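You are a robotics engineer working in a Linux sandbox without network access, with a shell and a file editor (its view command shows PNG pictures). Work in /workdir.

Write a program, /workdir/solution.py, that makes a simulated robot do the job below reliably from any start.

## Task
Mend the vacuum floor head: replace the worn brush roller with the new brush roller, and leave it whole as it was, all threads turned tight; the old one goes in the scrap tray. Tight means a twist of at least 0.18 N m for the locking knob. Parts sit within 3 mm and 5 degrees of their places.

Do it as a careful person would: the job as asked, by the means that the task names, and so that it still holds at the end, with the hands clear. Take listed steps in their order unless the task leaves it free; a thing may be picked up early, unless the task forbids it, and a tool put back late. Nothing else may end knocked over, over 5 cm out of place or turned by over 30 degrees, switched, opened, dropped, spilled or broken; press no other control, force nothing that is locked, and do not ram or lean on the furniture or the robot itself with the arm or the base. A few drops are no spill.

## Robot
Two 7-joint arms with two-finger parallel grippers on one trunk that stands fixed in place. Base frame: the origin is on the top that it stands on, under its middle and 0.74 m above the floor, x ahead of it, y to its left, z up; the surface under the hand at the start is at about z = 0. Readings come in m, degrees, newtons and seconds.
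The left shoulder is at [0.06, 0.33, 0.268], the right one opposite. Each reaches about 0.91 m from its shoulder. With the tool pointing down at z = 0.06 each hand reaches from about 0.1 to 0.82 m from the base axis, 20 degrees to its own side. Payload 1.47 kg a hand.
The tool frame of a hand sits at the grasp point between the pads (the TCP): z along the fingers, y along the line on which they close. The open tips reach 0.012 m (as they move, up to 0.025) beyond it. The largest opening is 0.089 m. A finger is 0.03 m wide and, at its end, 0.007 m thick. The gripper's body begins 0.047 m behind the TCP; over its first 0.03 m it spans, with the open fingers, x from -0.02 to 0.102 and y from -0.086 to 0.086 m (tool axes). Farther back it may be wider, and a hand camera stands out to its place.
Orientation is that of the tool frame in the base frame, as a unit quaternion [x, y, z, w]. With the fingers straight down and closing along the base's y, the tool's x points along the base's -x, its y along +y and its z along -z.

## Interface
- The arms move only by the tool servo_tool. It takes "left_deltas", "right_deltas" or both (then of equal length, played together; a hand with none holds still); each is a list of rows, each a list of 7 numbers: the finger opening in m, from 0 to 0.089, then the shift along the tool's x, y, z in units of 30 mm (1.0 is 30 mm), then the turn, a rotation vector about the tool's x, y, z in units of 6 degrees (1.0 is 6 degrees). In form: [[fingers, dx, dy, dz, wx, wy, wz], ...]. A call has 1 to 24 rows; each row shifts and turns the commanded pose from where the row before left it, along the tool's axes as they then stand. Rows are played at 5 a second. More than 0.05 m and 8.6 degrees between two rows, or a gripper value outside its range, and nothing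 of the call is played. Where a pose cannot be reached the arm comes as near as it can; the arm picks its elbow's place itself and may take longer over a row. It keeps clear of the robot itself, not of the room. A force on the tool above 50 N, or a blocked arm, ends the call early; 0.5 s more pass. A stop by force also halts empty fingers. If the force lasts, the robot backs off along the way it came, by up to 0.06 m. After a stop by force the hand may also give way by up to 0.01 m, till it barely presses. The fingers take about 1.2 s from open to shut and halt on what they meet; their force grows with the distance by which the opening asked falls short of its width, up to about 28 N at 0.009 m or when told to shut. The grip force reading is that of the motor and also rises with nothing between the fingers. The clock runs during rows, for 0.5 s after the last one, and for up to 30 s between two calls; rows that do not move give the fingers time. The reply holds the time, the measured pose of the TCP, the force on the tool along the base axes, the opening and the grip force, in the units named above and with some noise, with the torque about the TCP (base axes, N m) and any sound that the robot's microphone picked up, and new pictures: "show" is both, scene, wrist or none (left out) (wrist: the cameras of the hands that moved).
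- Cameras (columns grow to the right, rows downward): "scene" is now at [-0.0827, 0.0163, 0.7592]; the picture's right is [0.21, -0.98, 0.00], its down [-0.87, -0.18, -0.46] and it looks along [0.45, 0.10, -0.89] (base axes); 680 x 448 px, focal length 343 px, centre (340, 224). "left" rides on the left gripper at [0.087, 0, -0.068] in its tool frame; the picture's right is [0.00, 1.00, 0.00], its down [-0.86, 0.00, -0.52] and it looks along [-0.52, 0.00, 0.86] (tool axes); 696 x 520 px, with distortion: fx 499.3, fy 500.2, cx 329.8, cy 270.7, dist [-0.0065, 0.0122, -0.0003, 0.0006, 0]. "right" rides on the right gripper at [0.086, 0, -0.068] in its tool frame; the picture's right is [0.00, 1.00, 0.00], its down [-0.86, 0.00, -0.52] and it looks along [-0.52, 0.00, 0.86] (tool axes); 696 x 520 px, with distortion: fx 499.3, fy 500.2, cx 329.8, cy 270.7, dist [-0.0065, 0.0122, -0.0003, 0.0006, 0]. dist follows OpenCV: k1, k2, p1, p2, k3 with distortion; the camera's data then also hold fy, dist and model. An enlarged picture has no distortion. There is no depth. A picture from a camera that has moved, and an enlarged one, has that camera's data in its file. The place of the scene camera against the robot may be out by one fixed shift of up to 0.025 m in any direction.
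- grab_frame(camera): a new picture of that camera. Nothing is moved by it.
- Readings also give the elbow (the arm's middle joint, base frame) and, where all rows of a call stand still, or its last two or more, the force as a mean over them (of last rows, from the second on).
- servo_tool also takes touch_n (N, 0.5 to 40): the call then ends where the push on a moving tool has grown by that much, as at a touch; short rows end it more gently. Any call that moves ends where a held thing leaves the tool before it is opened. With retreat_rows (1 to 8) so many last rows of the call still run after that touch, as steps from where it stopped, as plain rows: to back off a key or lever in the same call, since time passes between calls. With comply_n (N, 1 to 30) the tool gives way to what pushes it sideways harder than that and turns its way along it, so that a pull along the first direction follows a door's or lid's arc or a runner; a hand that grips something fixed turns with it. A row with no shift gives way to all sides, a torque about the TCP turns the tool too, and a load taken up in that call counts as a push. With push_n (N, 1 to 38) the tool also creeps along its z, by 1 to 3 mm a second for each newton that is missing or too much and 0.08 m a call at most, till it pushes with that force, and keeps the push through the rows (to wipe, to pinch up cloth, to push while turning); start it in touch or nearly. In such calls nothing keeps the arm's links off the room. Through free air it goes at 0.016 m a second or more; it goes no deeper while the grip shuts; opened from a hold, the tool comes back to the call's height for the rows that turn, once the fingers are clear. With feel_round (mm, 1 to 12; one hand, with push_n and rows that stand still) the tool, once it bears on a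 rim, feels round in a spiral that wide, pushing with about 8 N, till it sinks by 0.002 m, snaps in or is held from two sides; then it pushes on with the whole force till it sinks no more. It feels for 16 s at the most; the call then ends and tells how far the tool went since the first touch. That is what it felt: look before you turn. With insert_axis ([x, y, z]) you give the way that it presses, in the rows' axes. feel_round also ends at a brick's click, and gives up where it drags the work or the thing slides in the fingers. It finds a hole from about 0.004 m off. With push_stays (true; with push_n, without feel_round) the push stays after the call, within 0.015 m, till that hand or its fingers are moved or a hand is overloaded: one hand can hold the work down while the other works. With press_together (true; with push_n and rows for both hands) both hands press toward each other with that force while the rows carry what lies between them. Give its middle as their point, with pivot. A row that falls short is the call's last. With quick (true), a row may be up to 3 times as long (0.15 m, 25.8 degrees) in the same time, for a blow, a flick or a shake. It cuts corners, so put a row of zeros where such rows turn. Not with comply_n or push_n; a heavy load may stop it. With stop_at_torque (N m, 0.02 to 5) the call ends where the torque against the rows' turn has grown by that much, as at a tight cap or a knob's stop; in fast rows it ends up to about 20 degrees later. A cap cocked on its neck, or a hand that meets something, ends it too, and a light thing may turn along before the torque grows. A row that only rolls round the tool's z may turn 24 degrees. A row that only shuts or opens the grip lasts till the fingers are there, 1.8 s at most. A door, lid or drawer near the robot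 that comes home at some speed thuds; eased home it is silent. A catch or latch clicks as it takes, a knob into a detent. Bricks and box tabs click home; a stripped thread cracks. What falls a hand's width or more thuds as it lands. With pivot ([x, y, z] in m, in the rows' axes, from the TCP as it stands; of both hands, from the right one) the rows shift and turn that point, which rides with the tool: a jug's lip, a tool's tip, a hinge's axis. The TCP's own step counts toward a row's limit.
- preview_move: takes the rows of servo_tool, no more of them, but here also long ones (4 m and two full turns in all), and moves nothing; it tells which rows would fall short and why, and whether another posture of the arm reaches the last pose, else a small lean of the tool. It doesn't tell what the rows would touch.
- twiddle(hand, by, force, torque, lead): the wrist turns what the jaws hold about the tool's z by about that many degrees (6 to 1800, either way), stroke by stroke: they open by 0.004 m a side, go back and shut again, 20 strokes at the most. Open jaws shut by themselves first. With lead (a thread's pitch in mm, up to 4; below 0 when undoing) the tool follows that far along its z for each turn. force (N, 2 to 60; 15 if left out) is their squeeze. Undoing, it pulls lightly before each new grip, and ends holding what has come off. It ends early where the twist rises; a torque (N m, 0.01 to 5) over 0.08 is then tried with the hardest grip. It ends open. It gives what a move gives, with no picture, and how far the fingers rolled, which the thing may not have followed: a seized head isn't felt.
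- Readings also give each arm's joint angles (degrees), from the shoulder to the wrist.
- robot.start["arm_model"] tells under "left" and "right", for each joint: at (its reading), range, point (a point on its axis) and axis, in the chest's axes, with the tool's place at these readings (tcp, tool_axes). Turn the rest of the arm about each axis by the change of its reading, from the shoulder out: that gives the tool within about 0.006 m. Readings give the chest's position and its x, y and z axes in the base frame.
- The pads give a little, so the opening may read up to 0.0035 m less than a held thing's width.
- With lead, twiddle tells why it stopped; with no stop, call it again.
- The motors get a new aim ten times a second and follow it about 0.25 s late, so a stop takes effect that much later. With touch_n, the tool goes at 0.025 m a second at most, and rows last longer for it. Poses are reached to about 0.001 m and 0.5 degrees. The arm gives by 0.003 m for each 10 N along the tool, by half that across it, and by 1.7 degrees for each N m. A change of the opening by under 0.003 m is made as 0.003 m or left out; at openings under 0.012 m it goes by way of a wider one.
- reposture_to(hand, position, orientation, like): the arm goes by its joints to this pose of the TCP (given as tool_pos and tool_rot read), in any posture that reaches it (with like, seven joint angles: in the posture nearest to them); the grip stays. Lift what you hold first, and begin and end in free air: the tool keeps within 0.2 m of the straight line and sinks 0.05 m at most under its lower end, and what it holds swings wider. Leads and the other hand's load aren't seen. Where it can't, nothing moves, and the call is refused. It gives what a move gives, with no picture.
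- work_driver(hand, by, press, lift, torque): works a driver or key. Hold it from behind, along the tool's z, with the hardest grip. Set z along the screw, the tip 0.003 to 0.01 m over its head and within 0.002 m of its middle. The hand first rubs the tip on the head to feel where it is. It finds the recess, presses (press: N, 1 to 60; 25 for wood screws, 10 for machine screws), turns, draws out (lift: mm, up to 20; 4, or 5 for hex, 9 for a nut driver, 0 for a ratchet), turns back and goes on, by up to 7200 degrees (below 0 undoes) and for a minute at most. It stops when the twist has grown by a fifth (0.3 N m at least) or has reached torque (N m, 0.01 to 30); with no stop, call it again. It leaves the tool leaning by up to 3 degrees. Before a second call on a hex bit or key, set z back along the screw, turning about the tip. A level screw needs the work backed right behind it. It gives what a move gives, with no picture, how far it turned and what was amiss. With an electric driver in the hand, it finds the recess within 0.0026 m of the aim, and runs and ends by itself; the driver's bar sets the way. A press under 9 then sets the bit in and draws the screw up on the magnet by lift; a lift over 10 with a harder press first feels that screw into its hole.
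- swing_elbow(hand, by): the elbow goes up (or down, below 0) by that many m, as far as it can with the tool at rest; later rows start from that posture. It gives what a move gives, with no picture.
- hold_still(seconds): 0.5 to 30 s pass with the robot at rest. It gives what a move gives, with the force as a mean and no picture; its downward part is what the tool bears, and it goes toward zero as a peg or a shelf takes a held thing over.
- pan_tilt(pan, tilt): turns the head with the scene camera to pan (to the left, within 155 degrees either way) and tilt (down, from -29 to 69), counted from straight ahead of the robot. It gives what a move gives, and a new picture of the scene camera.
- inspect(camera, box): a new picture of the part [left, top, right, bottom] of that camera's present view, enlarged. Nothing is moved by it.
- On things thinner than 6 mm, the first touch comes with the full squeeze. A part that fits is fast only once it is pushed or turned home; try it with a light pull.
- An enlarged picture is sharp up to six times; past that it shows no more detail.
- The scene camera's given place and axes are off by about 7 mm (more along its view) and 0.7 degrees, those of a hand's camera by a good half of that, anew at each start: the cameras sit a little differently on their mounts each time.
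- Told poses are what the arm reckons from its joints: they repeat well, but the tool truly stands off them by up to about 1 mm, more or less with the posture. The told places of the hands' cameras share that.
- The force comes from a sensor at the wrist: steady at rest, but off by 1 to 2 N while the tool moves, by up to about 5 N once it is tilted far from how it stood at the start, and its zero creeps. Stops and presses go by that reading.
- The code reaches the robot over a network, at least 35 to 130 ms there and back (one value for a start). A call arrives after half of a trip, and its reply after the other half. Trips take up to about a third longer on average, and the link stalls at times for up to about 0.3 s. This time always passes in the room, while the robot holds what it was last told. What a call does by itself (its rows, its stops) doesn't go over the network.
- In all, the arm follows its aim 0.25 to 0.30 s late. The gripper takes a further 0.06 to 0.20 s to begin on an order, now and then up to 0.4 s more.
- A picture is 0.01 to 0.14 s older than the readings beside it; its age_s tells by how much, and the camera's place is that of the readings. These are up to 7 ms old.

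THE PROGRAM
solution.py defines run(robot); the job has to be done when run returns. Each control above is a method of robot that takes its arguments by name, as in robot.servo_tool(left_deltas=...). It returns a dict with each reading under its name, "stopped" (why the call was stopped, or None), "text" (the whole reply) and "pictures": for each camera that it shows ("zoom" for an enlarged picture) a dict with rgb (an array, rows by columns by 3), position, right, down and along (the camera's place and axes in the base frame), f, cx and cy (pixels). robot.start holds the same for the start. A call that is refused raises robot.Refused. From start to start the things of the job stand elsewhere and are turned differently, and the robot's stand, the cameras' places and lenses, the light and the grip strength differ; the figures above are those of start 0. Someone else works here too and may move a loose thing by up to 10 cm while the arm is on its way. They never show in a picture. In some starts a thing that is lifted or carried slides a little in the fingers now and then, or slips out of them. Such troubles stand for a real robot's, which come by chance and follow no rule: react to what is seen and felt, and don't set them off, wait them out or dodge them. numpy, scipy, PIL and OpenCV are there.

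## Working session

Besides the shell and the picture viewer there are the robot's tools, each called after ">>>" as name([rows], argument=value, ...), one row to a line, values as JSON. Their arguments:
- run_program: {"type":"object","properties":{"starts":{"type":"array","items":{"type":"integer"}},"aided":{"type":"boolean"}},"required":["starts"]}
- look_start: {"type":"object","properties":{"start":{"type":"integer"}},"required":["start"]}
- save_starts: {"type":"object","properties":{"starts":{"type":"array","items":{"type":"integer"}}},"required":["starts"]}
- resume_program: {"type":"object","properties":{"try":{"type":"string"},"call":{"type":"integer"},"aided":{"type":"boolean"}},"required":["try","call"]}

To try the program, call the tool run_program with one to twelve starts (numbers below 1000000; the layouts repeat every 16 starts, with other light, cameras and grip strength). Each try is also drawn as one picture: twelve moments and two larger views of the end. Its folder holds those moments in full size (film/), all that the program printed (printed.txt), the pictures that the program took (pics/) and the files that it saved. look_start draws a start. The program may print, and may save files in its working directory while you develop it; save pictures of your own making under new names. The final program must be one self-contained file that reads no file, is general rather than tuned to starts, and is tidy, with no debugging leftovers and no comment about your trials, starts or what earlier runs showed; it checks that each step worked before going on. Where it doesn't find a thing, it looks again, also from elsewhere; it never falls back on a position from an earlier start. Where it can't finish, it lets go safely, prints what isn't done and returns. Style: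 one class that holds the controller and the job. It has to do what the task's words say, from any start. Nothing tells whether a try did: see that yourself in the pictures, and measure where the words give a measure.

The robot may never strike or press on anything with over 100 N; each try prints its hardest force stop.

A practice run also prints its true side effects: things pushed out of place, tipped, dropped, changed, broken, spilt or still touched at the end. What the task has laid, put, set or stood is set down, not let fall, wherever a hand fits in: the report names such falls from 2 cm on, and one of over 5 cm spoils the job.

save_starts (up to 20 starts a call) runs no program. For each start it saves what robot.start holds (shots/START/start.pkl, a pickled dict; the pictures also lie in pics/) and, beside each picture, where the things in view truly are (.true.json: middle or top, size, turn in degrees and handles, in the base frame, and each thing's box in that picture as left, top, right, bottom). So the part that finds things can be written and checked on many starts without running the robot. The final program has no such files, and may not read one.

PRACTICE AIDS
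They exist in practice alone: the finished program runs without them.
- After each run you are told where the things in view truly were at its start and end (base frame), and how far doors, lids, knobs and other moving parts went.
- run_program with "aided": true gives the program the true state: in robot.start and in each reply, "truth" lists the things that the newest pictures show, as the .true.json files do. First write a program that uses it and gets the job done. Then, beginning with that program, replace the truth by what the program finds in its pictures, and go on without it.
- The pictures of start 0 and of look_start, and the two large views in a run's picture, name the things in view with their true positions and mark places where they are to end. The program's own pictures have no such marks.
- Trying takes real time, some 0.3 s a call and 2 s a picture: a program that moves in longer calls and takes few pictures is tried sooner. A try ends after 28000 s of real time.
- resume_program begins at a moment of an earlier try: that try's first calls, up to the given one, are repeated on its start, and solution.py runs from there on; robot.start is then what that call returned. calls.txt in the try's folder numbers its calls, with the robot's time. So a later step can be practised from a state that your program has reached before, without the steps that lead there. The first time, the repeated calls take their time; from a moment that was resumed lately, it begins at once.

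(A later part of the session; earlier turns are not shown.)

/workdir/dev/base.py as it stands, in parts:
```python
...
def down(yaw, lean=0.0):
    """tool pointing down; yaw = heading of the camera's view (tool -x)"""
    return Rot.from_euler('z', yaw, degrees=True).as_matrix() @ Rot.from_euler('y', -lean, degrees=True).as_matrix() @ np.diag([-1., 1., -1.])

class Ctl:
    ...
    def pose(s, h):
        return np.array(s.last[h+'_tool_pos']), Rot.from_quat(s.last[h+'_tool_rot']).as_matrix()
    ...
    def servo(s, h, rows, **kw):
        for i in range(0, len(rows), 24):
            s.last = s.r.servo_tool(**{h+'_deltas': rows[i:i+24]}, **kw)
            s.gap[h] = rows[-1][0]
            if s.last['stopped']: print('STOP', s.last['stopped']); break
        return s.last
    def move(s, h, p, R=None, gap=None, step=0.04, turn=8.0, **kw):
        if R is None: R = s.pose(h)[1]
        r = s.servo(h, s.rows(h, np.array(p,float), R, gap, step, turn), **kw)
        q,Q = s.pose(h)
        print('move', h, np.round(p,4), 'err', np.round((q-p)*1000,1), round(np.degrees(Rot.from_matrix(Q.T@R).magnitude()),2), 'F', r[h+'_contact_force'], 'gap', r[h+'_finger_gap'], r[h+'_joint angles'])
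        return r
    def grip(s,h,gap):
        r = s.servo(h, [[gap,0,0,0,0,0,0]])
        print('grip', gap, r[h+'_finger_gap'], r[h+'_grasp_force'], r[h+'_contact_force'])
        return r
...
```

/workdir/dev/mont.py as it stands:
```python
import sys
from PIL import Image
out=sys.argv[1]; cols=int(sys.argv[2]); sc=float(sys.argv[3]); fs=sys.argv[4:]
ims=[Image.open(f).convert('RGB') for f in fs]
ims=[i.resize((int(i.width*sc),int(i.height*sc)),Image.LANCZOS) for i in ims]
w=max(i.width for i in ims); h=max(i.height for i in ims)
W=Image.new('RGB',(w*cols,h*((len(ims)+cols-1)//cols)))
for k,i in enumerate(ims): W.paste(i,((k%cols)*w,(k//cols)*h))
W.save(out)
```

View /workdir/pics/a.png

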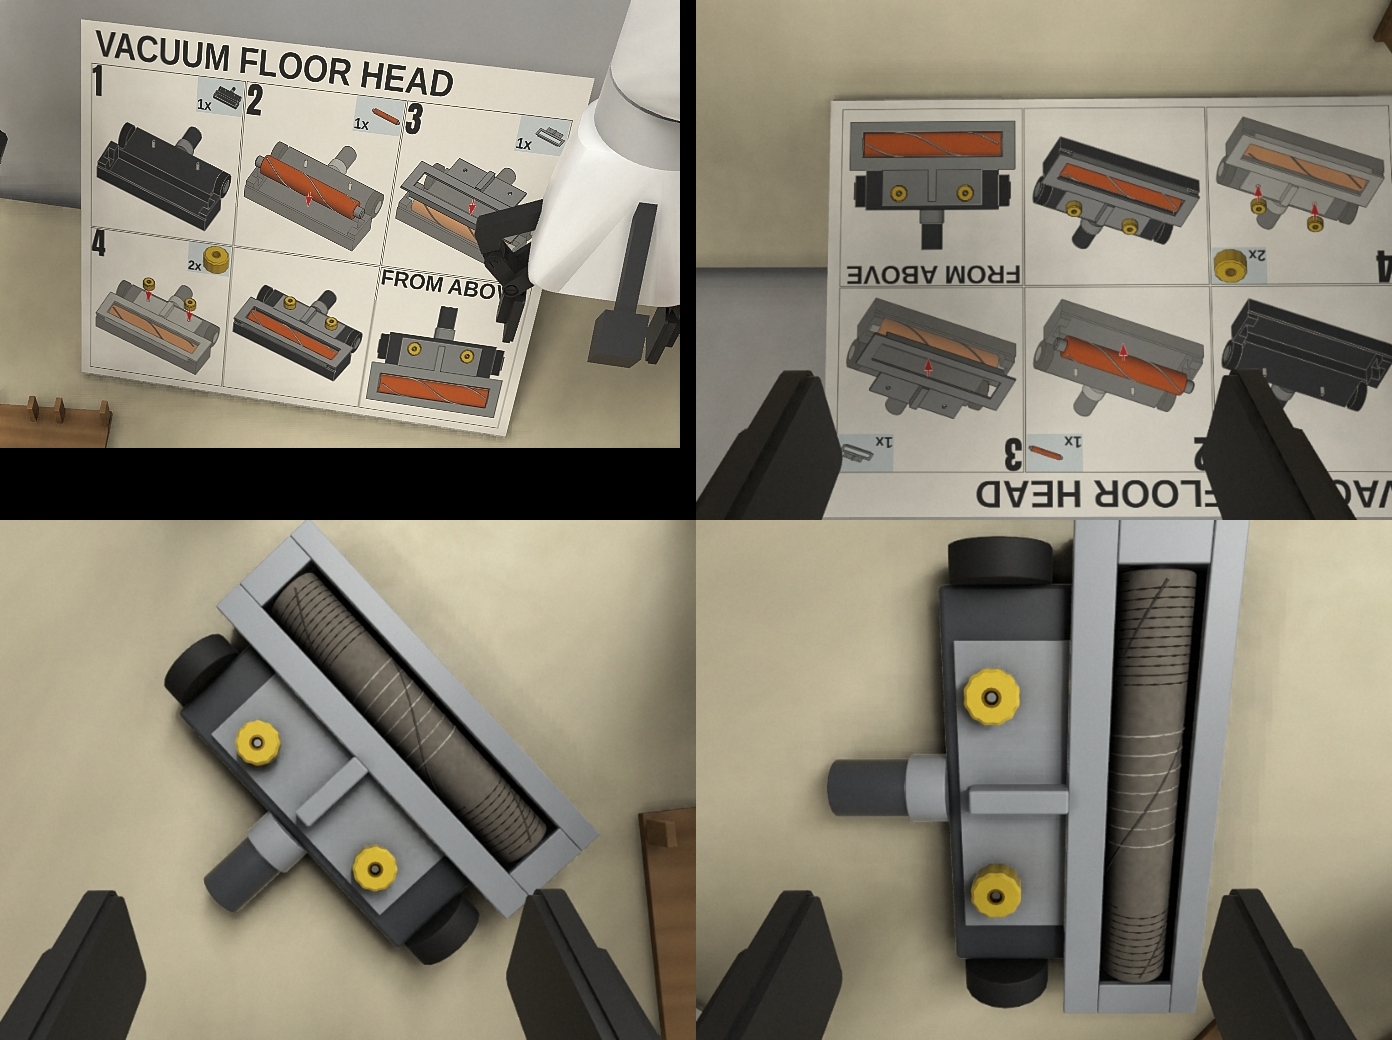

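View /workdir/pics/b.png

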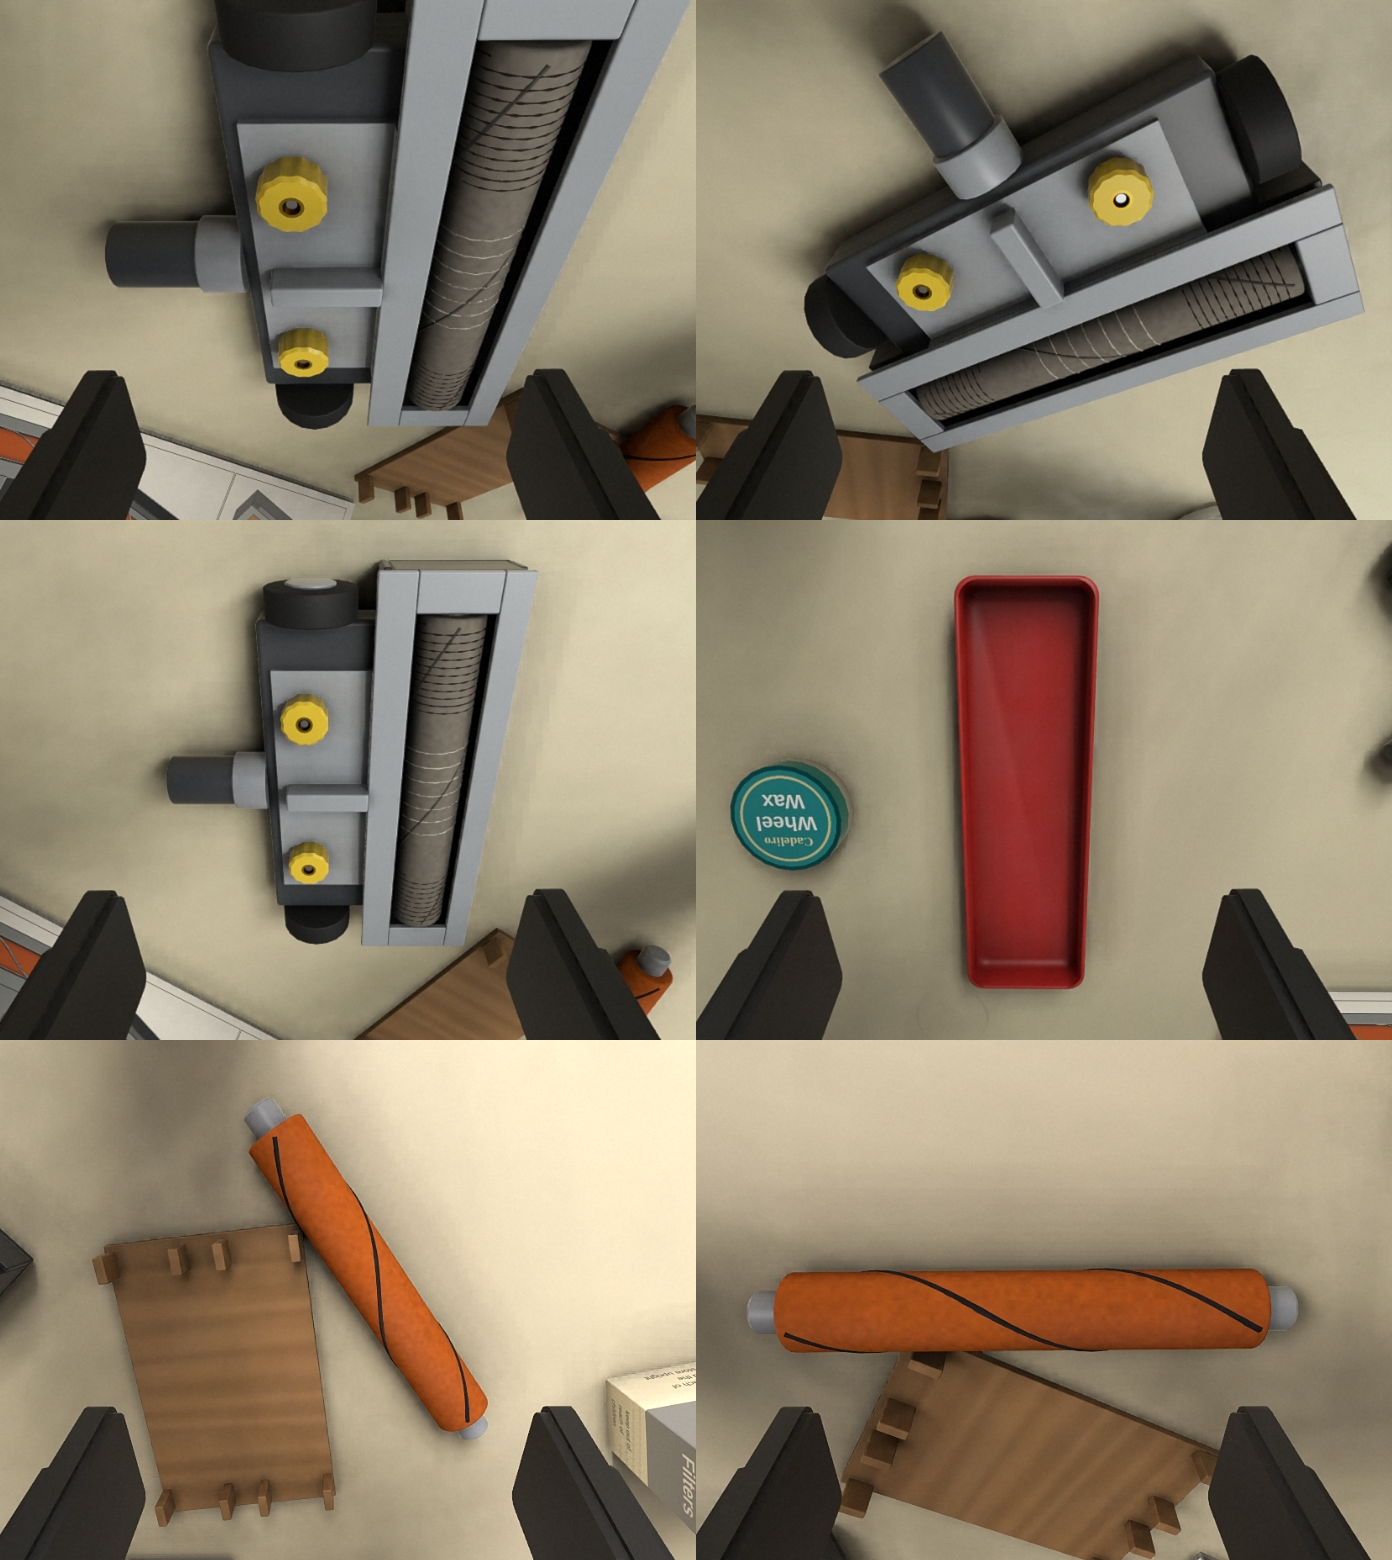

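```bash
cd /workdir; cat > dev/e2.py <<'EOF'
def txt(r):
    return ' | '.join(l for l in r['text'].split('\n') if not l.startswith(('left_','chest','head','right_elbow','right_tool_rot')))
def run(robot):
    c=Ctl(robot)
    h='right'
    # table touch at several gaps
    for g in (0.0887,0.035,0.012):
        c.move(h,[0.3,-0.13,0.04],down(0),gap=g)
        c.grip(h,g)
        r=c.move(h,[0.3,-0.13,0.0],down(0),step=0.002,touch_n=2)
        print(txt(r))
    c.move(h,[0.3,-0.13,0.12],down(0),gap=0.04)
    K=np.array([0.278,0.016,0])
    c.move(h,K+[0,0,0.12],down(-47+45),gap=0.04,show='wrist')
    c.move(h,K+[0,0,0.060],down(-47+45),gap=0.04,show='wrist',touch_n=5)
    r=robot.twiddle(hand=h,by=-720,force=20,lead=-1.0); c.last=r
    print(txt(r))
    robot.grab_frame(camera=h)
    r=robot.twiddle(hand=h,by=-1800,force=20,lead=-1.0); c.last=r
    print(txt(r))
    robot.grab_frame(camera=h)
    robot.grab_frame(camera='scene')
EOF
cat dev/base.py dev/e2.py > solution.py
```

```text
(no output)
```

>>> run_program(starts=[0], aided=true)

```text
start 0: the program ran to its end; ended at 170 s after 17 calls; force stops 0; side effects: none; picture: runs/004_start0/film.png
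truly, at the start (base frame, m): vacuum floor head middle [0.306, 0.059, 0.024], turned -137.0 degrees; new brush roller middle [0.344, 0.428, 0.018], turned -146.0 degrees; sole plate middle [0.284, 0.083, 0.037], turned -137.0 degrees; locking knob middle [0.352, 0.084, 0.039], turned -137.0 degrees; locking knob middle [0.278, 0.016, 0.039], turned -137.0 degrees; worn brush roller middle [0.264, 0.105, 0.026], turned -137.0 degrees; scrap tray top [0.4, -0.26, 0.004], turned -90.0 degrees; brush rest middle [0.412, 0.333, 0.013], turned -84.0 degrees; scrap tray middle [0.4, -0.26, 0.015], turned -90.0 degrees; motor filters box middle [0.43, 0.64, 0.07], turned -78.0 degrees; leaflet middle [0.655, 0.117, 0.133], turned -90.0 degrees; wheel wax tin lid middle [0.41, -0.42, 0.027], turned -90.0 degrees; wheel wax tin middle [0.41, -0.42, 0.013], turned -90.0 degrees
truly, at the end (base frame, m): vacuum floor head middle [0.233, 0.043, 0.024], turned -46.0 degrees; new brush roller middle [0.344, 0.428, 0.018], turned -146.0 degrees; sole plate middle [0.209, 0.02, 0.037], turned -46.0 degrees; locking knob middle [0.208, 0.088, 0.039], turned -46.0 degrees; locking knob middle [0.277, 0.016, 0.043], turned 74.0 degrees; worn brush roller middle [0.188, 0.0, 0.026], turned -46.0 degrees; scrap tray top [0.4, -0.26, 0.004], turned -90.0 degrees; brush rest middle [0.412, 0.333, 0.013], turned -84.0 degrees; scrap tray middle [0.4, -0.26, 0.015], turned -90.0 degrees; motor filters box middle [0.43, 0.64, 0.07], turned -78.0 degrees; leaflet middle [0.655, 0.117, 0.133], turned -90.0 degrees
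.0, 1.2, 21.5, -141.2]
time_s: 12.0 | right_tool_pos: [0.3001, -0.1301, 0.0248] | right_contact_force: [0.0, -0.3, 0.6] | right_moment: [0.04, 0.0, -0.02] | right_finger_gap: 0.0352 | right_grasp_force: 0.2 | right_joint angles: [33.8, -2.3, 6.1, 161.0, 1.2, 21.5, -141.2] | right joints allow a turn about the tool's z of: [310.0, -30.0] | stopped in row 10 (right hand): the force on the tool changed by as much as was asked; the commanded pose now lies on the row's line, as far along as the tool got
move right [ 0.3  -0.13  0.04] err [ 0.  -0.3  0. ] 0.26 F [0.3, -0.1, 0.2] gap 0.012 [33.9, -6.1, 6.2, 161.3, 1.4, 24.6, -141.2]
grip 0.012 0.012 0.1 [0.1, 0.0, -0.1]
STOP stopped in row 10 (right hand): the force on the tool changed by as much as was asked; the commanded pose now lies on the row's line, as far along as the tool got
move right [ 0.3  -0.13  0.  ] err [-0.1 -0.2 25.7] 0.26 F [-0.3, 0.0, 0.9] gap 0.012 [33.7, -2.6, 6.3, 161.3, 0.7, 21.1, -140.7]
time_s: 16.9 | right_tool_pos: [0.2999, -0.1302, 0.0257] | right_contact_force: [-0.3, 0.0, 0.9] | right_moment: [-0.03, -0.01, -0.02] | right_finger_gap: 0.012 | right_grasp_force: 0.1 | right_joint angles: [33.7, -2.6, 6.3, 161.3, 0.7, 21.1, -140.7] | right joints allow a turn about the tool's z of: [310.0, -30.0] | stopped in row 10 (right hand): the force on the tool changed by as much as was asked; the commanded pose now lies on the row's line, as far along as the tool got
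move right [ 0.3  -0.13  0.12] err [0.2 0.4 0.2] 0.26 F [-0.1, -0.1, -0.2] gap 0.04 [34.6, -21.0, 5.5, 157.0, 2.7, 44.1, -142.2]
move right [0.278 0.016 0.12 ] err [ 0.6 -0.1 -0.4] 0.13 F [-0.2, -0.1, -0.1] gap 0.04 [40.7, -2.2, 17.0, 138.9, 1.0, 43.2, -121.0]
move right [0.278 0.016 0.06 ] err [-0.7  0.3 -0.2] 0.13 F [0.0, -0.1, 0.2] gap 0.04 [40.7, 6.3, 16.9, 141.4, -3.4, 32.5, -117.6]
time_s: 93.9 | right_tool_pos: [0.2774, 0.0156, 0.0616] | right_contact_force: [0.2, 0.1, 0.1] | right_mean force: [0.06, 0.03, 0.19] | right_moment: [-0.03, 0.01, 0.0] | right_finger_gap: 0.0387 | right_grasp_force: 0.1 | right_joint angles: [26.3, 6.7, 31.1, 141.3, -7.0, 33.1, -114.6] | fingers rolled: -720.0 | strokes: 6
time_s: 169.8 | right_tool_pos: [0.2769, 0.0157, 0.0645] | right_contact_force: [-0.3, -0.1, 0.3] | right_mean force: [-0.18, -0.1, 0.22] | right_moment: [0.0, -0.07, -0.01] | right_finger_gap: 0.038 | right_grasp_force: 0.1 | right_joint angles: [17.6, 6.8, 39.7, 141.5, -8.3, 33.4, -154.1] | fingers rolled: -940.0 | strokes: 6
```

```bash
cd /workdir/runs/004_start0; head -c 1500 printed.txt; ls pics; cat calls.txt; cd pics;  python3 /workdir/dev/mont.py /workdir/pics/a.png 2 1 $(ls *.png | tail -5 | grep -v 000_ | tail -4)
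```

```text
move right [ 0.3  -0.13  0.04] err [-0.5  0.3  0.5] 0.11 F [0.1, 0.0, 0.2] gap 0.0887 [34.4, -6.1, 5.8, 161.1, 1.3, 24.9, -141.0]
grip 0.0887 0.0887 0.0 [0.0, 0.2, 0.4]
STOP stopped in row 17 (right hand): the force on the tool changed by as much as was asked; the commanded pose now lies on the row's line, as far along as the tool got
move right [ 0.3  -0.13  0.  ] err [-0.3  0.2 12.3] 0.11 F [0.1, 0.0, 0.3] gap 0.0887 [33.9, 0.6, 5.9, 161.2, -0.3, 18.1, -139.9]
time_s: 7.0 | right_tool_pos: [0.2997, -0.1298, 0.0123] | right_contact_force: [0.1, 0.0, 0.3] | right_moment: [0.03, -0.02, -0.02] | right_finger_gap: 0.0887 | right_grasp_force: 0.2 | right_joint angles: [33.9, 0.6, 5.9, 161.2, -0.3, 18.1, -139.9] | right joints allow a turn about the tool's z of: [310.0, -30.0] | stopped in row 17 (right hand): the force on the tool changed by as much as was asked; the commanded pose now lies on the row's line, as far along as the tool got
move right [ 0.3  -0.13  0.04] err [ 0.  -0.2  0.2] 0.34 F [0.1, 0.1, 0.0] gap 0.0352 [34.0, -6.0, 6.0, 160.9, 1.9, 25.2, -141.7]
grip 0.035 0.0352 0.0 [0.0, 0.4, -0.1]
STOP stopped in row 10 (right hand): the force on the tool changed by as much as was asked; the commanded pose now lies on the row's line, as far along as the tool got
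move right [ 0.3  -0.13  0.  ] err [ 0.1 -0.1 24.8] 0.34 F [0.0, -0.3, 0.6] gap 0.0352 [33.8, -2.3, 6.1, 161.0, 1.2, 21.5, -141.2]
time_s: 12.0 | right_tool_pos: [0.3001, -0.1301, 0.0248] | right_contact_force: [0.0000_left.json
000_left.png
000_right.json
000_right.png
000_scene.json
000_scene.png
013_right.json
013_right.png
015_right.json
015_right.png
018_right.json
018_right.png
021_right.json
021_right.png
022_scene.json
022_scene.png
1 2.1 s servo_tool
2 3.0 s servo_tool
3 7.0 s servo_tool
4 8.4 s servo_tool
5 9.4 s servo_tool
6 12.0 s servo_tool
7 13.5 s servo_tool
8 14.4 s servo_tool
9 16.9 s servo_tool
10 18.4 s servo_tool
11 20.7 s servo_tool
12 24.6 s servo_tool
13 93.9 s twiddle
14 94.1 s grab_frame
15 169.8 s twiddle
16 169.9 s grab_frame
17 170.1 s grab_frame
```

View /workdir/pics/a.png

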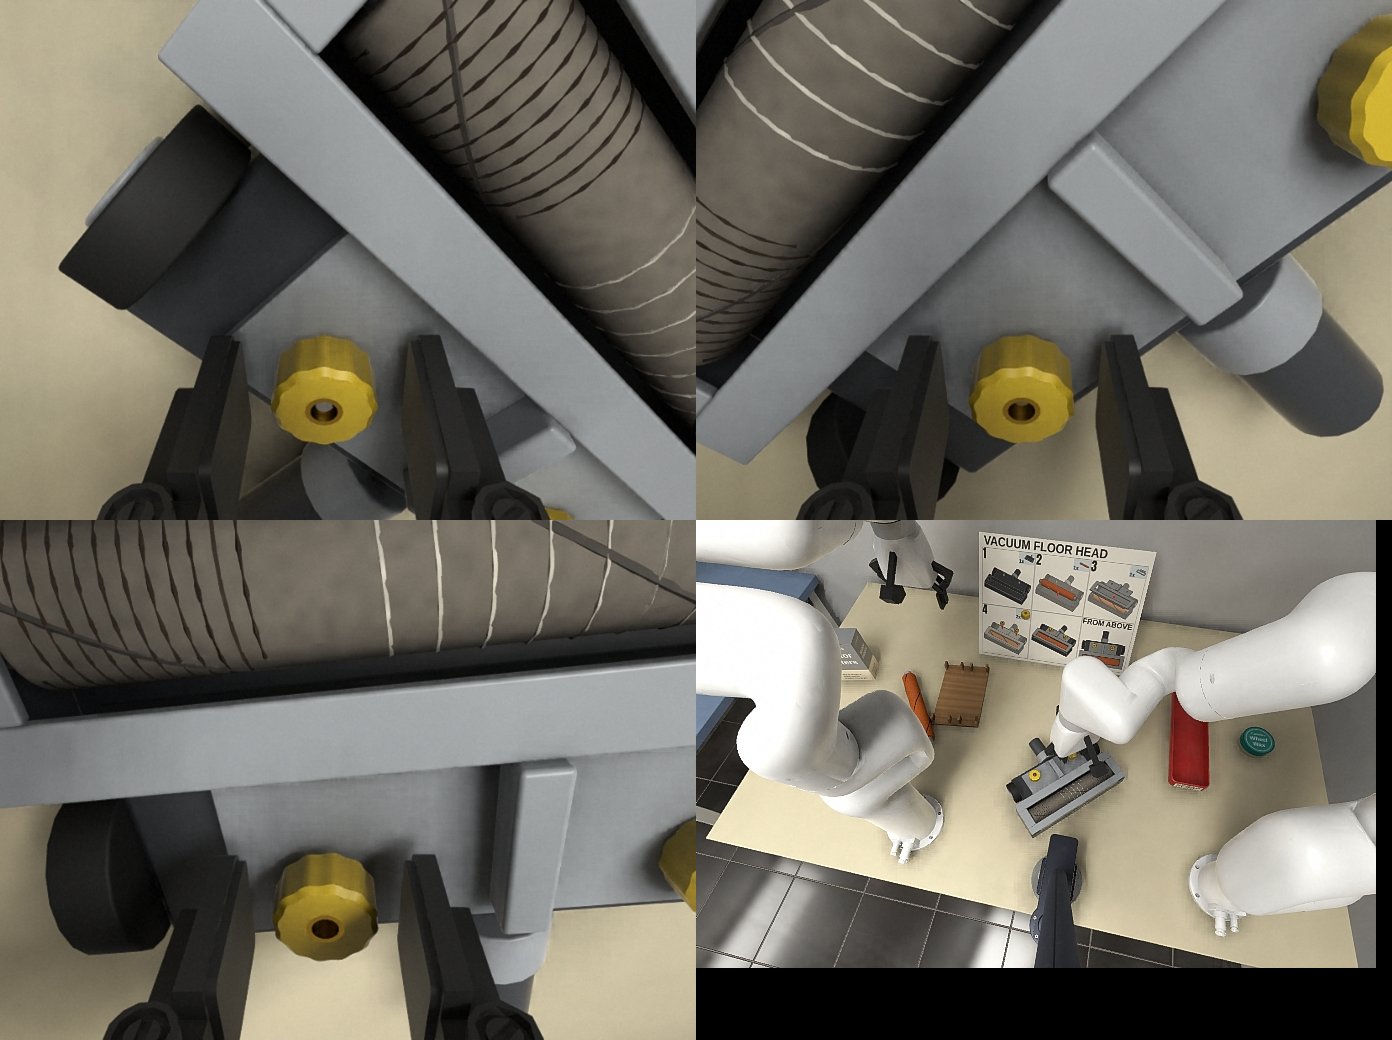

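```bash
cd /workdir; cat >> dev/base.py <<'EOF'
def txt(r,h='right'):
    o='left' if h=='right' else 'right'
    return ' | '.join(l.replace(h+'_','') for l in r['text'].split('\n') if not l.startswith((o+'_',o+' j','chest','head',h+'_elbow',h+'_tool_rot',h+' joints allow')))
def short(r,h='right'):
    R=Rot.from_quat(r[h+'_tool_rot']).as_matrix()
    return f"t{r['time_s']} p{r[h+'_tool_pos']} yaw{np.degrees(np.arctan2(-R[1,0],-R[0,0])):.1f} F{r[h+'_contact_force']} M{r[h+'_moment']} g{r[h+'_finger_gap']} {r['stopped'] or ''}"
EOF
cat > dev/e3.py <<'EOF'
def run(robot):
    c=Ctl(robot)
    h='right'
    K=np.array([0.278,0.016,0])
    c.move(h,K+[0,0,0.12],down(-100),gap=0.04)
    c.move(h,K+[0,0,0.060],down(-100),gap=0.04,touch_n=5)
    c.grip(h,0.0)
    r=c.servo(h,[[0,0,0,0,0,0,0]]*5,push_n=15); print(short(r))
    for i in range(10):
        r=c.servo(h,[[0,0,0,0,0,0,-0.5]],push_n=15); print(short(r))
    r=c.servo(h,[[0,0,0,0,0,0,-2]]*4,push_n=15); print(txt(r))
    r=c.servo(h,[[0,0,0,0,0,0,0]]*4,push_n=1); print(short(r))
    r=c.servo(h,[[0,0,0,0,0,0,-4]]*3,push_n=1); print(txt(r))
    c.grip(h,0.036)
    r=robot.grab_frame(camera='scene'); print([ (t['name'],t['centre'],t['yaw']) for t in r['truth'] if 'centre' in t and ('knob' in t['name'] or 'head' in t['name'])])
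    for k in range(9):
        c.move(h,c.pose(h)[0]*[0,0,1]+K,down(-40),turn=8)
        r=c.servo(h,[[0.036,0,0,0,0,0,4]]*7); print(short(r))
        c.grip(h,0.0)
        r=c.servo(h,[[0,0,0,-0.0024,0,0,-4]]*10); print(short(r))
        r=c.servo(h,[[0,0,0,-0.04,0,0,0]]); print(' pull',short(r))
        r=c.servo(h,[[0,0,0,0.04,0,0,0]])
        c.grip(h,0.036)
        r=robot.grab_frame(camera='right'); print([ (t['name'],t['centre'],t['yaw']) for t in r['truth'] if 'centre' in t and ('knob' in t['name'] or 'head' in t['name'])])
EOF
cat dev/base.py dev/e3.py > solution.py
```

```text
(no output)
```

>>> run_program(starts=[0], aided=true)

```text
start 0: the program ran to its end; ended at 140 s after 91 calls; force stops 0; side effects: none; picture: runs/005_start0/film.png
truly, at the start (base frame, m): vacuum floor head middle [0.306, 0.059, 0.024], turned -137.0 degrees; new brush roller middle [0.344, 0.428, 0.018], turned -146.0 degrees; sole plate middle [0.284, 0.083, 0.037], turned -137.0 degrees; locking knob middle [0.352, 0.084, 0.039], turned -137.0 degrees; locking knob middle [0.278, 0.016, 0.039], turned -137.0 degrees; worn brush roller middle [0.264, 0.105, 0.026], turned -137.0 degrees; scrap tray top [0.4, -0.26, 0.004], turned -90.0 degrees; brush rest middle [0.412, 0.333, 0.013], turned -84.0 degrees; scrap tray middle [0.4, -0.26, 0.015], turned -90.0 degrees; motor filters box middle [0.43, 0.64, 0.07], turned -78.0 degrees; leaflet middle [0.655, 0.117, 0.133], turned -90.0 degrees; wheel wax tin lid middle [0.41, -0.42, 0.027], turned -90.0 degrees; wheel wax tin middle [0.41, -0.42, 0.013], turned -90.0 degrees
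truly, at the end (base frame, m): vacuum floor head middle [0.306, 0.059, 0.024], turned -137.0 degrees; new brush roller middle [0.344, 0.428, 0.018], turned -146.0 degrees; sole plate middle [0.283, 0.084, 0.037], turned -137.0 degrees; locking knob middle [0.351, 0.084, 0.039], turned -137.0 degrees; locking knob middle [0.278, 0.016, 0.045], turned 10.0 degrees; worn brush roller middle [0.263, 0.106, 0.026], turned -137.0 degrees; scrap tray top [0.4, -0.26, 0.004], turned -90.0 degrees; brush rest middle [0.412, 0.333, 0.013], turned -84.0 degrees; scrap tray middle [0.4, -0.26, 0.015], turned -90.0 degrees; motor filters box middle [0.43, 0.64, 0.07], turned -78.0 degrees; leaflet middle [0.655, 0.117, 0.133], turned -90.0 degrees
.0643] err [-0.3 -0.2  0.1] 0.29 F [0.0, 0.1, 0.1] gap 0.0355 [29.5, 6.0, 28.0, 141.4, -5.4, 33.2, -77.9]
t91.2 p[0.2783, 0.0158, 0.0648] yaw151.8 F[-0.1, 0.0, 0.2] M[-0.02, -0.04, 0.0] g0.0355 
grip 0.0 0.026 27.8 [-0.3, -0.2, 0.3]
t96.2 p[0.2777, 0.0159, 0.065] yaw31.9 F[0.7, 0.5, -1.1] M[-0.01, -0.03, 0.02] g0.026 
 pull t97.1 p[0.2773, 0.0154, 0.0651] yaw31.8 F[0.0, 0.0, -3.2] M[0.01, -0.04, 0.0] g0.026 
grip 0.036 0.036 0.1 [0.0, 0.1, 0.2]
[('vacuum floor head', [0.306, 0.059, 0.024], -137.0), ('locking knob', [0.351, 0.084, 0.039], -137.0), ('locking knob', [0.278, 0.016, 0.043], 11.0)]
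move right [0.278  0.016  0.0659] err [-0.3  0.4 -0.8] 0.27 F [0.4, 0.0, 0.2] gap 0.036 [27.5, 6.1, 29.9, 141.2, -5.5, 33.5, -77.9]
t104.6 p[0.2782, 0.0165, 0.065] yaw151.6 F[0.1, -0.1, 0.0] M[0.02, 0.0, 0.0] g0.036 
grip 0.0 0.0253 27.6 [-0.5, -1.3, 0.2]
t109.6 p[0.2779, 0.0168, 0.066] yaw32.0 F[0.7, 0.6, -0.4] M[-0.05, 0.01, 0.01] g0.0253 
 pull t110.5 p[0.2773, 0.0158, 0.0668] yaw31.9 F[0.0, -0.2, -3.5] M[-0.16, 0.03, 0.01] g0.0248 
grip 0.036 0.036 0.2 [-0.2, -0.2, -0.1]
[('vacuum floor head', [0.305, 0.059, 0.024], -137.0), ('locking knob', [0.351, 0.083, 0.039], -137.0), ('locking knob', [0.277, 0.016, 0.044], -110.0)]
move right [0.278  0.016  0.0671] err [ 0.1  0.5 -1. ] 0.26 F [0.1, 0.0, -0.1] gap 0.036 [25.9, 6.3, 31.5, 140.8, -5.8, 34.1, -78.2]
t118.0 p[0.2773, 0.0163, 0.066] yaw152.0 F[-0.2, 0.1, 0.3] M[-0.02, -0.05, -0.01] g0.036 
grip 0.0 0.0255 28.3 [-0.6, -0.8, 0.3]
t122.8 p[0.2775, 0.0156, 0.0665] yaw32.0 F[0.3, 0.7, -2.5] M[-0.03, -0.01, 0.0] g0.0255 
 pull t123.7 p[0.2773, 0.0162, 0.0679] yaw32.0 F[0.3, -0.7, -5.8] M[-0.09, 0.03, -0.02] g0.0255 
grip 0.036 0.0355 0.0 [0.1, -0.1, 0.4]
[('vacuum floor head', [0.305, 0.059, 0.024], -137.0), ('locking knob', [0.351, 0.084, 0.039], -137.0), ('locking knob', [0.277, 0.016, 0.045], 131.0)]
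move right [0.278  0.016  0.0655] err [-0.2  0.4  2. ] 0.18 F [0.3, 0.1, 0.2] gap 0.0355 [31.0, 5.6, 26.5, 141.0, -4.3, 34.0, -79.0]
t132.6 p[0.279, 0.0158, 0.0675] yaw151.8 F[0.4, 0.0, 0.0] M[0.02, 0.03, -0.01] g0.0355 
grip 0.0 0.026 27.8 [-0.3, -0.5, 0.3]
t136.8 p[0.2786, 0.0158, 0.0679] yaw32.0 F[0.0, 0.1, 0.1] M[0.01, 0.0, -0.01] g0.026 
 pull t137.6 p[0.2783, 0.016, 0.0699] yaw32.0 F[-0.1, -0.2, 0.0] M[0.03, -0.03, -0.01] g0.026 
grip 0.036 0.036 0.0 [0.1, 0.1, 0.3]
[('vacuum floor head', [0.306, 0.059, 0.024], -137.0), ('locking knob', [0.351, 0.084, 0.039], -137.0), ('locking knob', [0.278, 0.016, 0.045], 10.0)]
```

```bash
cd /workdir; cut -c1-330 runs/005_start0/printed.txt | grep -v '^grip\|^move'
```

```text
t9.3 p[0.2788, 0.0173, 0.0595] yaw-100.0 F[-3.3, -4.4, 14.8] M[-0.08, 0.04, 0.01] g0.0248 
t10.2 p[0.2788, 0.0173, 0.0594] yaw-97.9 F[-2.4, -3.0, 13.3] M[-0.15, 0.03, -0.31] g0.0248 
t11.1 p[0.2787, 0.0174, 0.0594] yaw-94.6 F[-2.8, -4.8, 16.1] M[0.02, 0.12, -0.26] g0.0248 
t12.0 p[0.2787, 0.0174, 0.0594] yaw-91.5 F[-1.4, -4.0, 13.8] M[-0.18, 0.14, -0.24] g0.0248 
t12.9 p[0.2787, 0.0174, 0.0593] yaw-88.5 F[-2.1, -4.7, 15.9] M[-0.11, 0.05, -0.13] g0.0248 
t13.8 p[0.2787, 0.0174, 0.0593] yaw-85.4 F[-1.9, -3.2, 12.6] M[0.03, 0.08, -0.08] g0.0248 
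t14.7 p[0.2787, 0.0174, 0.0593] yaw-82.1 F[-1.9, -2.9, 14.0] M[-0.13, 0.15, -0.08] g0.0248 
t15.6 p[0.2787, 0.0174, 0.0593] yaw-79.3 F[-2.0, -4.1, 14.3] M[-0.14, 0.18, -0.06] g0.0248 
t16.4 p[0.2787, 0.0174, 0.0593] yaw-76.4 F[-2.4, -4.6, 15.9] M[-0.15, 0.07, -0.04] g0.0248 
t17.3 p[0.2787, 0.0174, 0.0592] yaw-73.0 F[-1.4, -4.0, 13.0] M[-0.01, 0.01, -0.04] g0.0248 
t18.2 p[0.2786, 0.0175, 0.0592] yaw-70.0 F[-2.5, -4.9, 16.5] M[-0.18, 0.08, -0.02] g0.0248 
time_s: 19.7 | tool_pos: [0.2784, 0.0174, 0.0593] | contact_force: [-1.6, -4.3, 14.2] | moment: [-0.16, 0.04, -0.04] | finger_gap: 0.0248 | grasp_force: 27.6 | joint angles: [28.8, 7.2, 28.5, 141.3, -6.6, 32.2, -95.2]
t21.2 p[0.2779, 0.0164, 0.0592] yaw-22.0 F[0.7, 1.7, 0.1] M[-0.01, -0.01, -0.04] g0.0248 
time_s: 22.6 | tool_pos: [0.2781, 0.016, 0.0594] | contact_force: [0.2, 0.2, 0.5] | moment: [-0.02, -0.03, 0.02] | finger_gap: 0.0248 | grasp_force: 27.8 | joint angles: [21.0, 7.6, 36.1, 141.4, -8.0, 32.5, -166.4]
[('vacuum floor head', [0.306, 0.059, 0.024], -137.0), ('locking knob', [0.351, 0.084, 0.039], -137.0)]
t29.2 p[0.2783, 0.0162, 0.0593] yaw151.9 F[0.0, 0.3, 0.3] M[-0.06, -0.02, -0.02] g0.036 
t33.5 p[0.2781, 0.0164, 0.0601] yaw32.3 F[-0.3, -2.0, 2.4] M[0.01, -0.06, 0.01] g0.0253 
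 pull t34.4 p[0.278, 0.0163, 0.0601] yaw32.2 F[0.6, 1.2, -2.9] M[-0.01, 0.01, 0.01] g0.0253 
[('vacuum floor head', [0.306, 0.059, 0.024], -137.0), ('locking knob', [0.351, 0.084, 0.039], -137.0), ('locking knob', [0.277, 0.016, 0.04], -109.0)]
t41.5 p[0.278, 0.0159, 0.0603] yaw151.6 F[-0.1, -0.4, 0.3] M[0.06, -0.04, 0.0] g0.036 
t45.6 p[0.278, 0.0155, 0.061] yaw31.9 F[0.9, -0.4, -0.1] M[0.14, 0.13, 0.01] g0.0255 
 pull t46.5 p[0.2779, 0.0155, 0.061] yaw31.8 F[0.9, 0.3, -2.5] M[0.07, 0.01, 0.0] g0.0255 
[('vacuum floor head', [0.306, 0.059, 0.024], -137.0), ('locking knob', [0.351, 0.084, 0.039], -137.0), ('locking knob', [0.278, 0.016, 0.041], 131.0)]
t53.6 p[0.2779, 0.0157, 0.0618] yaw151.6 F[0.3, 0.0, 0.2] M[0.0, 0.04, -0.01] g0.0355 
t57.8 p[0.278, 0.0158, 0.0624] yaw31.6 F[0.4, -0.2, 0.3] M[-0.01, 0.01, -0.02] g0.026 
 pull t58.7 p[0.278, 0.0158, 0.0624] yaw31.6 F[1.2, 0.8, -3.0] M[0.03, 0.02, 0.02] g0.026 
[('vacuum floor head', [0.306, 0.059, 0.024], -137.0), ('locking knob', [0.351, 0.084, 0.039], -137.0), ('locking knob', [0.277, 0.016, 0.041], 11.0)]
t65.5 p[0.2779, 0.0158, 0.062] yaw151.9 F[0.1, 0.0, 0.2] M[-0.01, -0.01, -0.02] g0.036 
t70.2 p[0.2777, 0.0156, 0.0627] yaw32.3 F[0.5, 0.4, -0.6] M[-0.01, -0.02, 0.02] g0.0248 
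 pull t71.1 p[0.2779, 0.0156, 0.0637] yaw32.2 F[-0.6, -0.6, -3.5] M[-0.16, -0.05, 0.0] g0.0248 
[('vacuum floor head', [0.305, 0.059, 0.024], -137.0), ('locking knob', [0.351, 0.083, 0.039], -137.0), ('locking knob', [0.277, 0.016, 0.042], -109.0)]
t79.1 p[0.2776, 0.0161, 0.0634] yaw151.5 F[0.0, 0.0, 0.2] M[-0.01, -0.01, -0.01] g0.036 
t83.2 p[0.2776, 0.0158, 0.064] yaw32.2 F[0.4, 0.3, 0.4] M[-0.08, -0.02, -0.05] g0.0255 
 pull t84.1 p[0.2776, 0.0158, 0.064] yaw32.0 F[0.8, 0.9, -2.0] M[0.0, -0.04, 0.02] g0.0255 
[('vacuum floor head', [0.305, 0.059, 0.024], -137.0), ('locking knob', [0.351, 0.083, 0.039], -137.0), ('locking knob', [0.277, 0.016, 0.043], 131.0)]
t91.2 p[0.2783, 0.0158, 0.0648] yaw151.8 F[-0.1, 0.0, 0.2] M[-0.02, -0.04, 0.0] g0.0355 
t96.2 p[0.2777, 0.0159, 0.065] yaw31.9 F[0.7, 0.5, -1.1] M[-0.01, -0.03, 0.02] g0.026 
 pull t97.1 p[0.2773, 0.0154, 0.0651] yaw31.8 F[0.0, 0.0, -3.2] M[0.01, -0.04, 0.0] g0.026 
[('vacuum floor head', [0.306, 0.059, 0.024], -137.0), ('locking knob', [0.351, 0.084, 0.039], -137.0), ('locking knob', [0.278, 0.016, 0.043], 11.0)]
t104.6 p[0.2782, 0.0165, 0.065] yaw151.6 F[0.1, -0.1, 0.0] M[0.02, 0.0, 0.0] g0.036 
t109.6 p[0.2779, 0.0168, 0.066] yaw32.0 F[0.7, 0.6, -0.4] M[-0.05, 0.01, 0.01] g0.0253 
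 pull t110.5 p[0.2773, 0.0158, 0.0668] yaw31.9 F[0.0, -0.2, -3.5] M[-0.16, 0.03, 0.01] g0.0248 
[('vacuum floor head', [0.305, 0.059, 0.024], -137.0), ('locking knob', [0.351, 0.083, 0.039], -137.0), ('locking knob', [0.277, 0.016, 0.044], -110.0)]
t118.0 p[0.2773, 0.0163, 0.066] yaw152.0 F[-0.2, 0.1, 0.3] M[-0.02, -0.05, -0.01] g0.036 
t122.8 p[0.2775, 0.0156, 0.0665] yaw32.0 F[0.3, 0.7, -2.5] M[-0.03, -0.01, 0.0] g0.0255 
 pull t123.7 p[0.2773, 0.0162, 0.0679] yaw32.0 F[0.3, -0.7, -5.8] M[-0.09, 0.03, -0.02] g0.0255 
[('vacuum floor head', [0.305, 0.059, 0.024], -137.0), ('locking knob', [0.351, 0.084, 0.039], -137.0), ('locking knob', [0.277, 0.016, 0.045], 131.0)]
t132.6 p[0.279, 0.0158, 0.0675] yaw151.8 F[0.4, 0.0, 0.0] M[0.02, 0.03, -0.01] g0.0355 
t136.8 p[0.2786, 0.0158, 0.0679] yaw32.0 F[0.0, 0.1, 0.1] M[0.01, 0.0, -0.01] g0.026 
 pull t137.6 p[0.2783, 0.016, 0.0699] yaw32.0 F[-0.1, -0.2, 0.0] M[0.03, -0.03, -0.01] g0.026 
[('vacuum floor head', [0.306, 0.059, 0.024], -137.0), ('locking knob', [0.351, 0.084, 0.039], -137.0), ('locking knob', [0.278, 0.016, 0.045], 10.0)]
```

```bash
cd /workdir; cat >> dev/base.py <<'EOF'
def tr(r,*keys):
    print([ (t['name'][:12],t['centre'],t['yaw'],t['tilt']) for t in r['truth'] if 'centre' in t and any(k in t['name'] for k in keys)])
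EOF
cat > dev/e4.py <<'EOF'
def run(robot):
    c=Ctl(robot)
    h='right'
    K=np.array([0.278,0.016,0])
    c.move(h,K+[0,0,0.0655],down(0))
    c.grip(h,0.0)
    r=c.move(h,K+[0,0,0.085],down(0),step=0.005,show='wrist'); tr(r,'knob')
    c.move(h,K+[-0.0,-0.13,0.085],down(0),show='wrist')
    r=c.move(h,K+[-0.0,-0.13,0.02],down(0),step=0.005,touch_n=2);print(short(r))
    c.grip(h,0.04)
    r=c.move(h,K+[-0.0,-0.13,0.1],down(0),show='wrist'); tr(r,'knob')
    K=np.array([0.3515,0.084,0])
    c.move(h,K+[0,0,0.10],down(-100),gap=0.04)
    c.move(h,K+[0,0,0.060],down(-100),gap=0.04,touch_n=5)
    c.grip(h,0.0)
    r=c.servo(h,[[0,0,0,0,0,0,0]]*5,push_n=15); print(short(r))
    for i in range(3):
        r=c.servo(h,[[0,0,0,0,0,0,-0.5]],push_n=15); print(short(r))
    r=c.servo(h,[[0,0,0,0,0,0,-1]]*5,push_n=15); print(short(r))
    c.grip(h,0.036)
    r=robot.twiddle(hand=h,by=-1800,force=20,lead=-1.0); c.last=r; print(txt(r))
    r=robot.twiddle(hand=h,by=-1800,force=20,lead=-1.0); c.last=r; print(txt(r))
    r=robot.twiddle(hand=h,by=-1800,force=20,lead=-1.0); c.last=r; print(txt(r))
    r=robot.grab_frame(camera=h); tr(r,'knob','head')
EOF
cat dev/base.py dev/e4.py > solution.py
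```

```text
(no output)
```

>>> resume_program(try="runs/005_start0", call=91, aided=true)

```text
start 0: the program ran to its end; ended at 356 s after 20 calls; force stops 0; side effects: wj lock0 is still touched; picture: runs/006_start0/film.png
truly, at the start (base frame, m): vacuum floor head middle [0.306, 0.059, 0.024], turned -137.0 degrees; new brush roller middle [0.344, 0.428, 0.018], turned -146.0 degrees; sole plate middle [0.284, 0.083, 0.037], turned -137.0 degrees; locking knob middle [0.352, 0.084, 0.039], turned -137.0 degrees; locking knob middle [0.278, 0.016, 0.039], turned -137.0 degrees; worn brush roller middle [0.264, 0.105, 0.026], turned -137.0 degrees; scrap tray top [0.4, -0.26, 0.004], turned -90.0 degrees; brush rest middle [0.412, 0.333, 0.013], turned -84.0 degrees; scrap tray middle [0.4, -0.26, 0.015], turned -90.0 degrees; motor filters box middle [0.43, 0.64, 0.07], turned -78.0 degrees; leaflet middle [0.655, 0.117, 0.133], turned -90.0 degrees; wheel wax tin lid middle [0.41, -0.42, 0.027], turned -90.0 degrees; wheel wax tin middle [0.41, -0.42, 0.013], turned -90.0 degrees
truly, at the end (base frame, m): vacuum floor head middle [0.306, 0.055, 0.024], turned -138.0 degrees; new brush roller middle [0.344, 0.428, 0.018], turned -146.0 degrees; sole plate middle [0.283, 0.08, 0.037], turned -138.0 degrees; locking knob middle [0.351, 0.079, 0.05], turned 33.0 degrees; locking knob middle [0.278, -0.113, 0.007], turned 10.0 degrees; worn brush roller middle [0.264, 0.102, 0.026], turned -138.0 degrees; scrap tray top [0.4, -0.26, 0.004], turned -90.0 degrees; brush rest middle [0.412, 0.333, 0.013], turned -84.0 degrees; leaflet middle [0.655, 0.117, 0.133], turned -90.0 degrees; motor filters box middle [0.43, 0.64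, 0.07], turned -78.0 degrees; scrap tray middle [0.4, -0.26, 0.015], turned -90.0 degrees
 -0.114  0.02 ] err [0.4 0.7 7. ] 0.38 F [-0.3, -0.2, 1.0] gap 0.0255 [23.6, -4.0, 22.1, 162.1, 4.0, 21.5, -137.7]
t149.4 p[0.2784, -0.1133, 0.027] yaw-0.3 F[-0.3, -0.2, 1.0] M[0.0, -0.02, -0.01] g0.0255 stopped in row 14 (right hand): the force on the tool changed by as much as was asked; the commanded pose now lies on the row's line, as far along as the tool got
grip 0.04 0.0395 0.0 [0.0, 0.2, 0.4]
move right [ 0.278 -0.114  0.1  ] err [-1.4 -0.8  0. ] 0.2 F [0.5, 0.0, 0.4] gap 0.0395 [26.8, -20.6, 19.4, 159.9, 10.5, 39.9, -143.1]
[('locking knob', [0.351, 0.084, 0.039], -137.0, 0), ('locking knob', [0.278, -0.113, 0.007], 10.0, 0)]
move right [0.3515 0.084  0.1   ] err [ 1.7  1.1 -0.5] 0.47 F [0.0, 0.1, 0.1] gap 0.0395 [30.4, 18.8, 25.6, 117.5, -11.0, 46.3, -17.6]
move right [0.3515 0.084  0.06  ] err [-0.4 -0.9  0.4] 0.34 F [-0.1, -0.2, 0.1] gap 0.0395 [31.7, 22.7, 23.9, 119.6, -14.3, 40.5, -14.8]
grip 0.0 0.0248 27.8 [-0.3, 0.4, 0.5]
t160.5 p[0.352, 0.0847, 0.0603] yaw-100.2 F[-2.7, -3.3, 13.8] M[-0.11, 0.03, 0.04] g0.0248 
t161.4 p[0.3523, 0.0852, 0.0602] yaw-97.9 F[-3.7, -4.2, 16.0] M[-0.09, 0.02, -0.29] g0.0248 
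t162.3 p[0.3523, 0.0852, 0.0601] yaw-94.6 F[-1.7, -2.2, 13.9] M[0.02, 0.04, -0.31] g0.0248 
t163.2 p[0.3523, 0.0851, 0.06] yaw-91.6 F[-2.3, -2.1, 15.0] M[-0.14, 0.12, -0.22] g0.0248 
t164.8 p[0.3525, 0.0852, 0.0599] yaw-61.4 F[-1.7, -1.7, 14.0] M[-0.12, 0.02, -0.05] g0.0248 
grip 0.036 0.036 0.0 [-0.2, 0.1, -0.1]
time_s: 233.5 | tool_pos: [0.3517, 0.0833, 0.0625] | contact_force: [-0.1, 0.0, 0.1] | mean force: [-0.21, -0.08, -0.01] | moment: [-0.02, -0.03, -0.01] | finger_gap: 0.038 | grasp_force: 0.1 | joint angles: [2.3, 35.0, 56.3, 117.8, -39.6, 48.3, -167.1] | fingers rolled: -850.0 | strokes: 6
time_s: 296.6 | tool_pos: [0.3522, 0.081, 0.0645] | contact_force: [-0.3, 0.1, 0.2] | mean force: [-0.06, -0.28, 0.09] | moment: [-0.01, -0.06, -0.01] | finger_gap: 0.038 | grasp_force: 0.0 | joint angles: [2.3, 34.9, 56.6, 117.3, -39.7, 49.8, -166.6] | fingers rolled: -720.0 | strokes: 5
time_s: 355.6 | tool_pos: [0.3515, 0.079, 0.0723] | contact_force: [-0.2, 0.4, -0.1] | moment: [-0.05, -0.02, 0.0] | finger_gap: 0.0248 | grasp_force: 27.6 | joint angles: [1.4, 33.0, 57.3, 118.4, -38.5, 49.1, -168.0] | fingers rolled: -720.0 | strokes: 5 | stopped: it has come off its thread and is still held
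[('vacuum floor', [0.306, 0.055, 0.024], -138.0, 0), ('locking knob', [0.351, 0.079, 0.05], 33.0, 1), ('locking knob', [0.278, -0.113, 0.007], 10.0, 0)]
```

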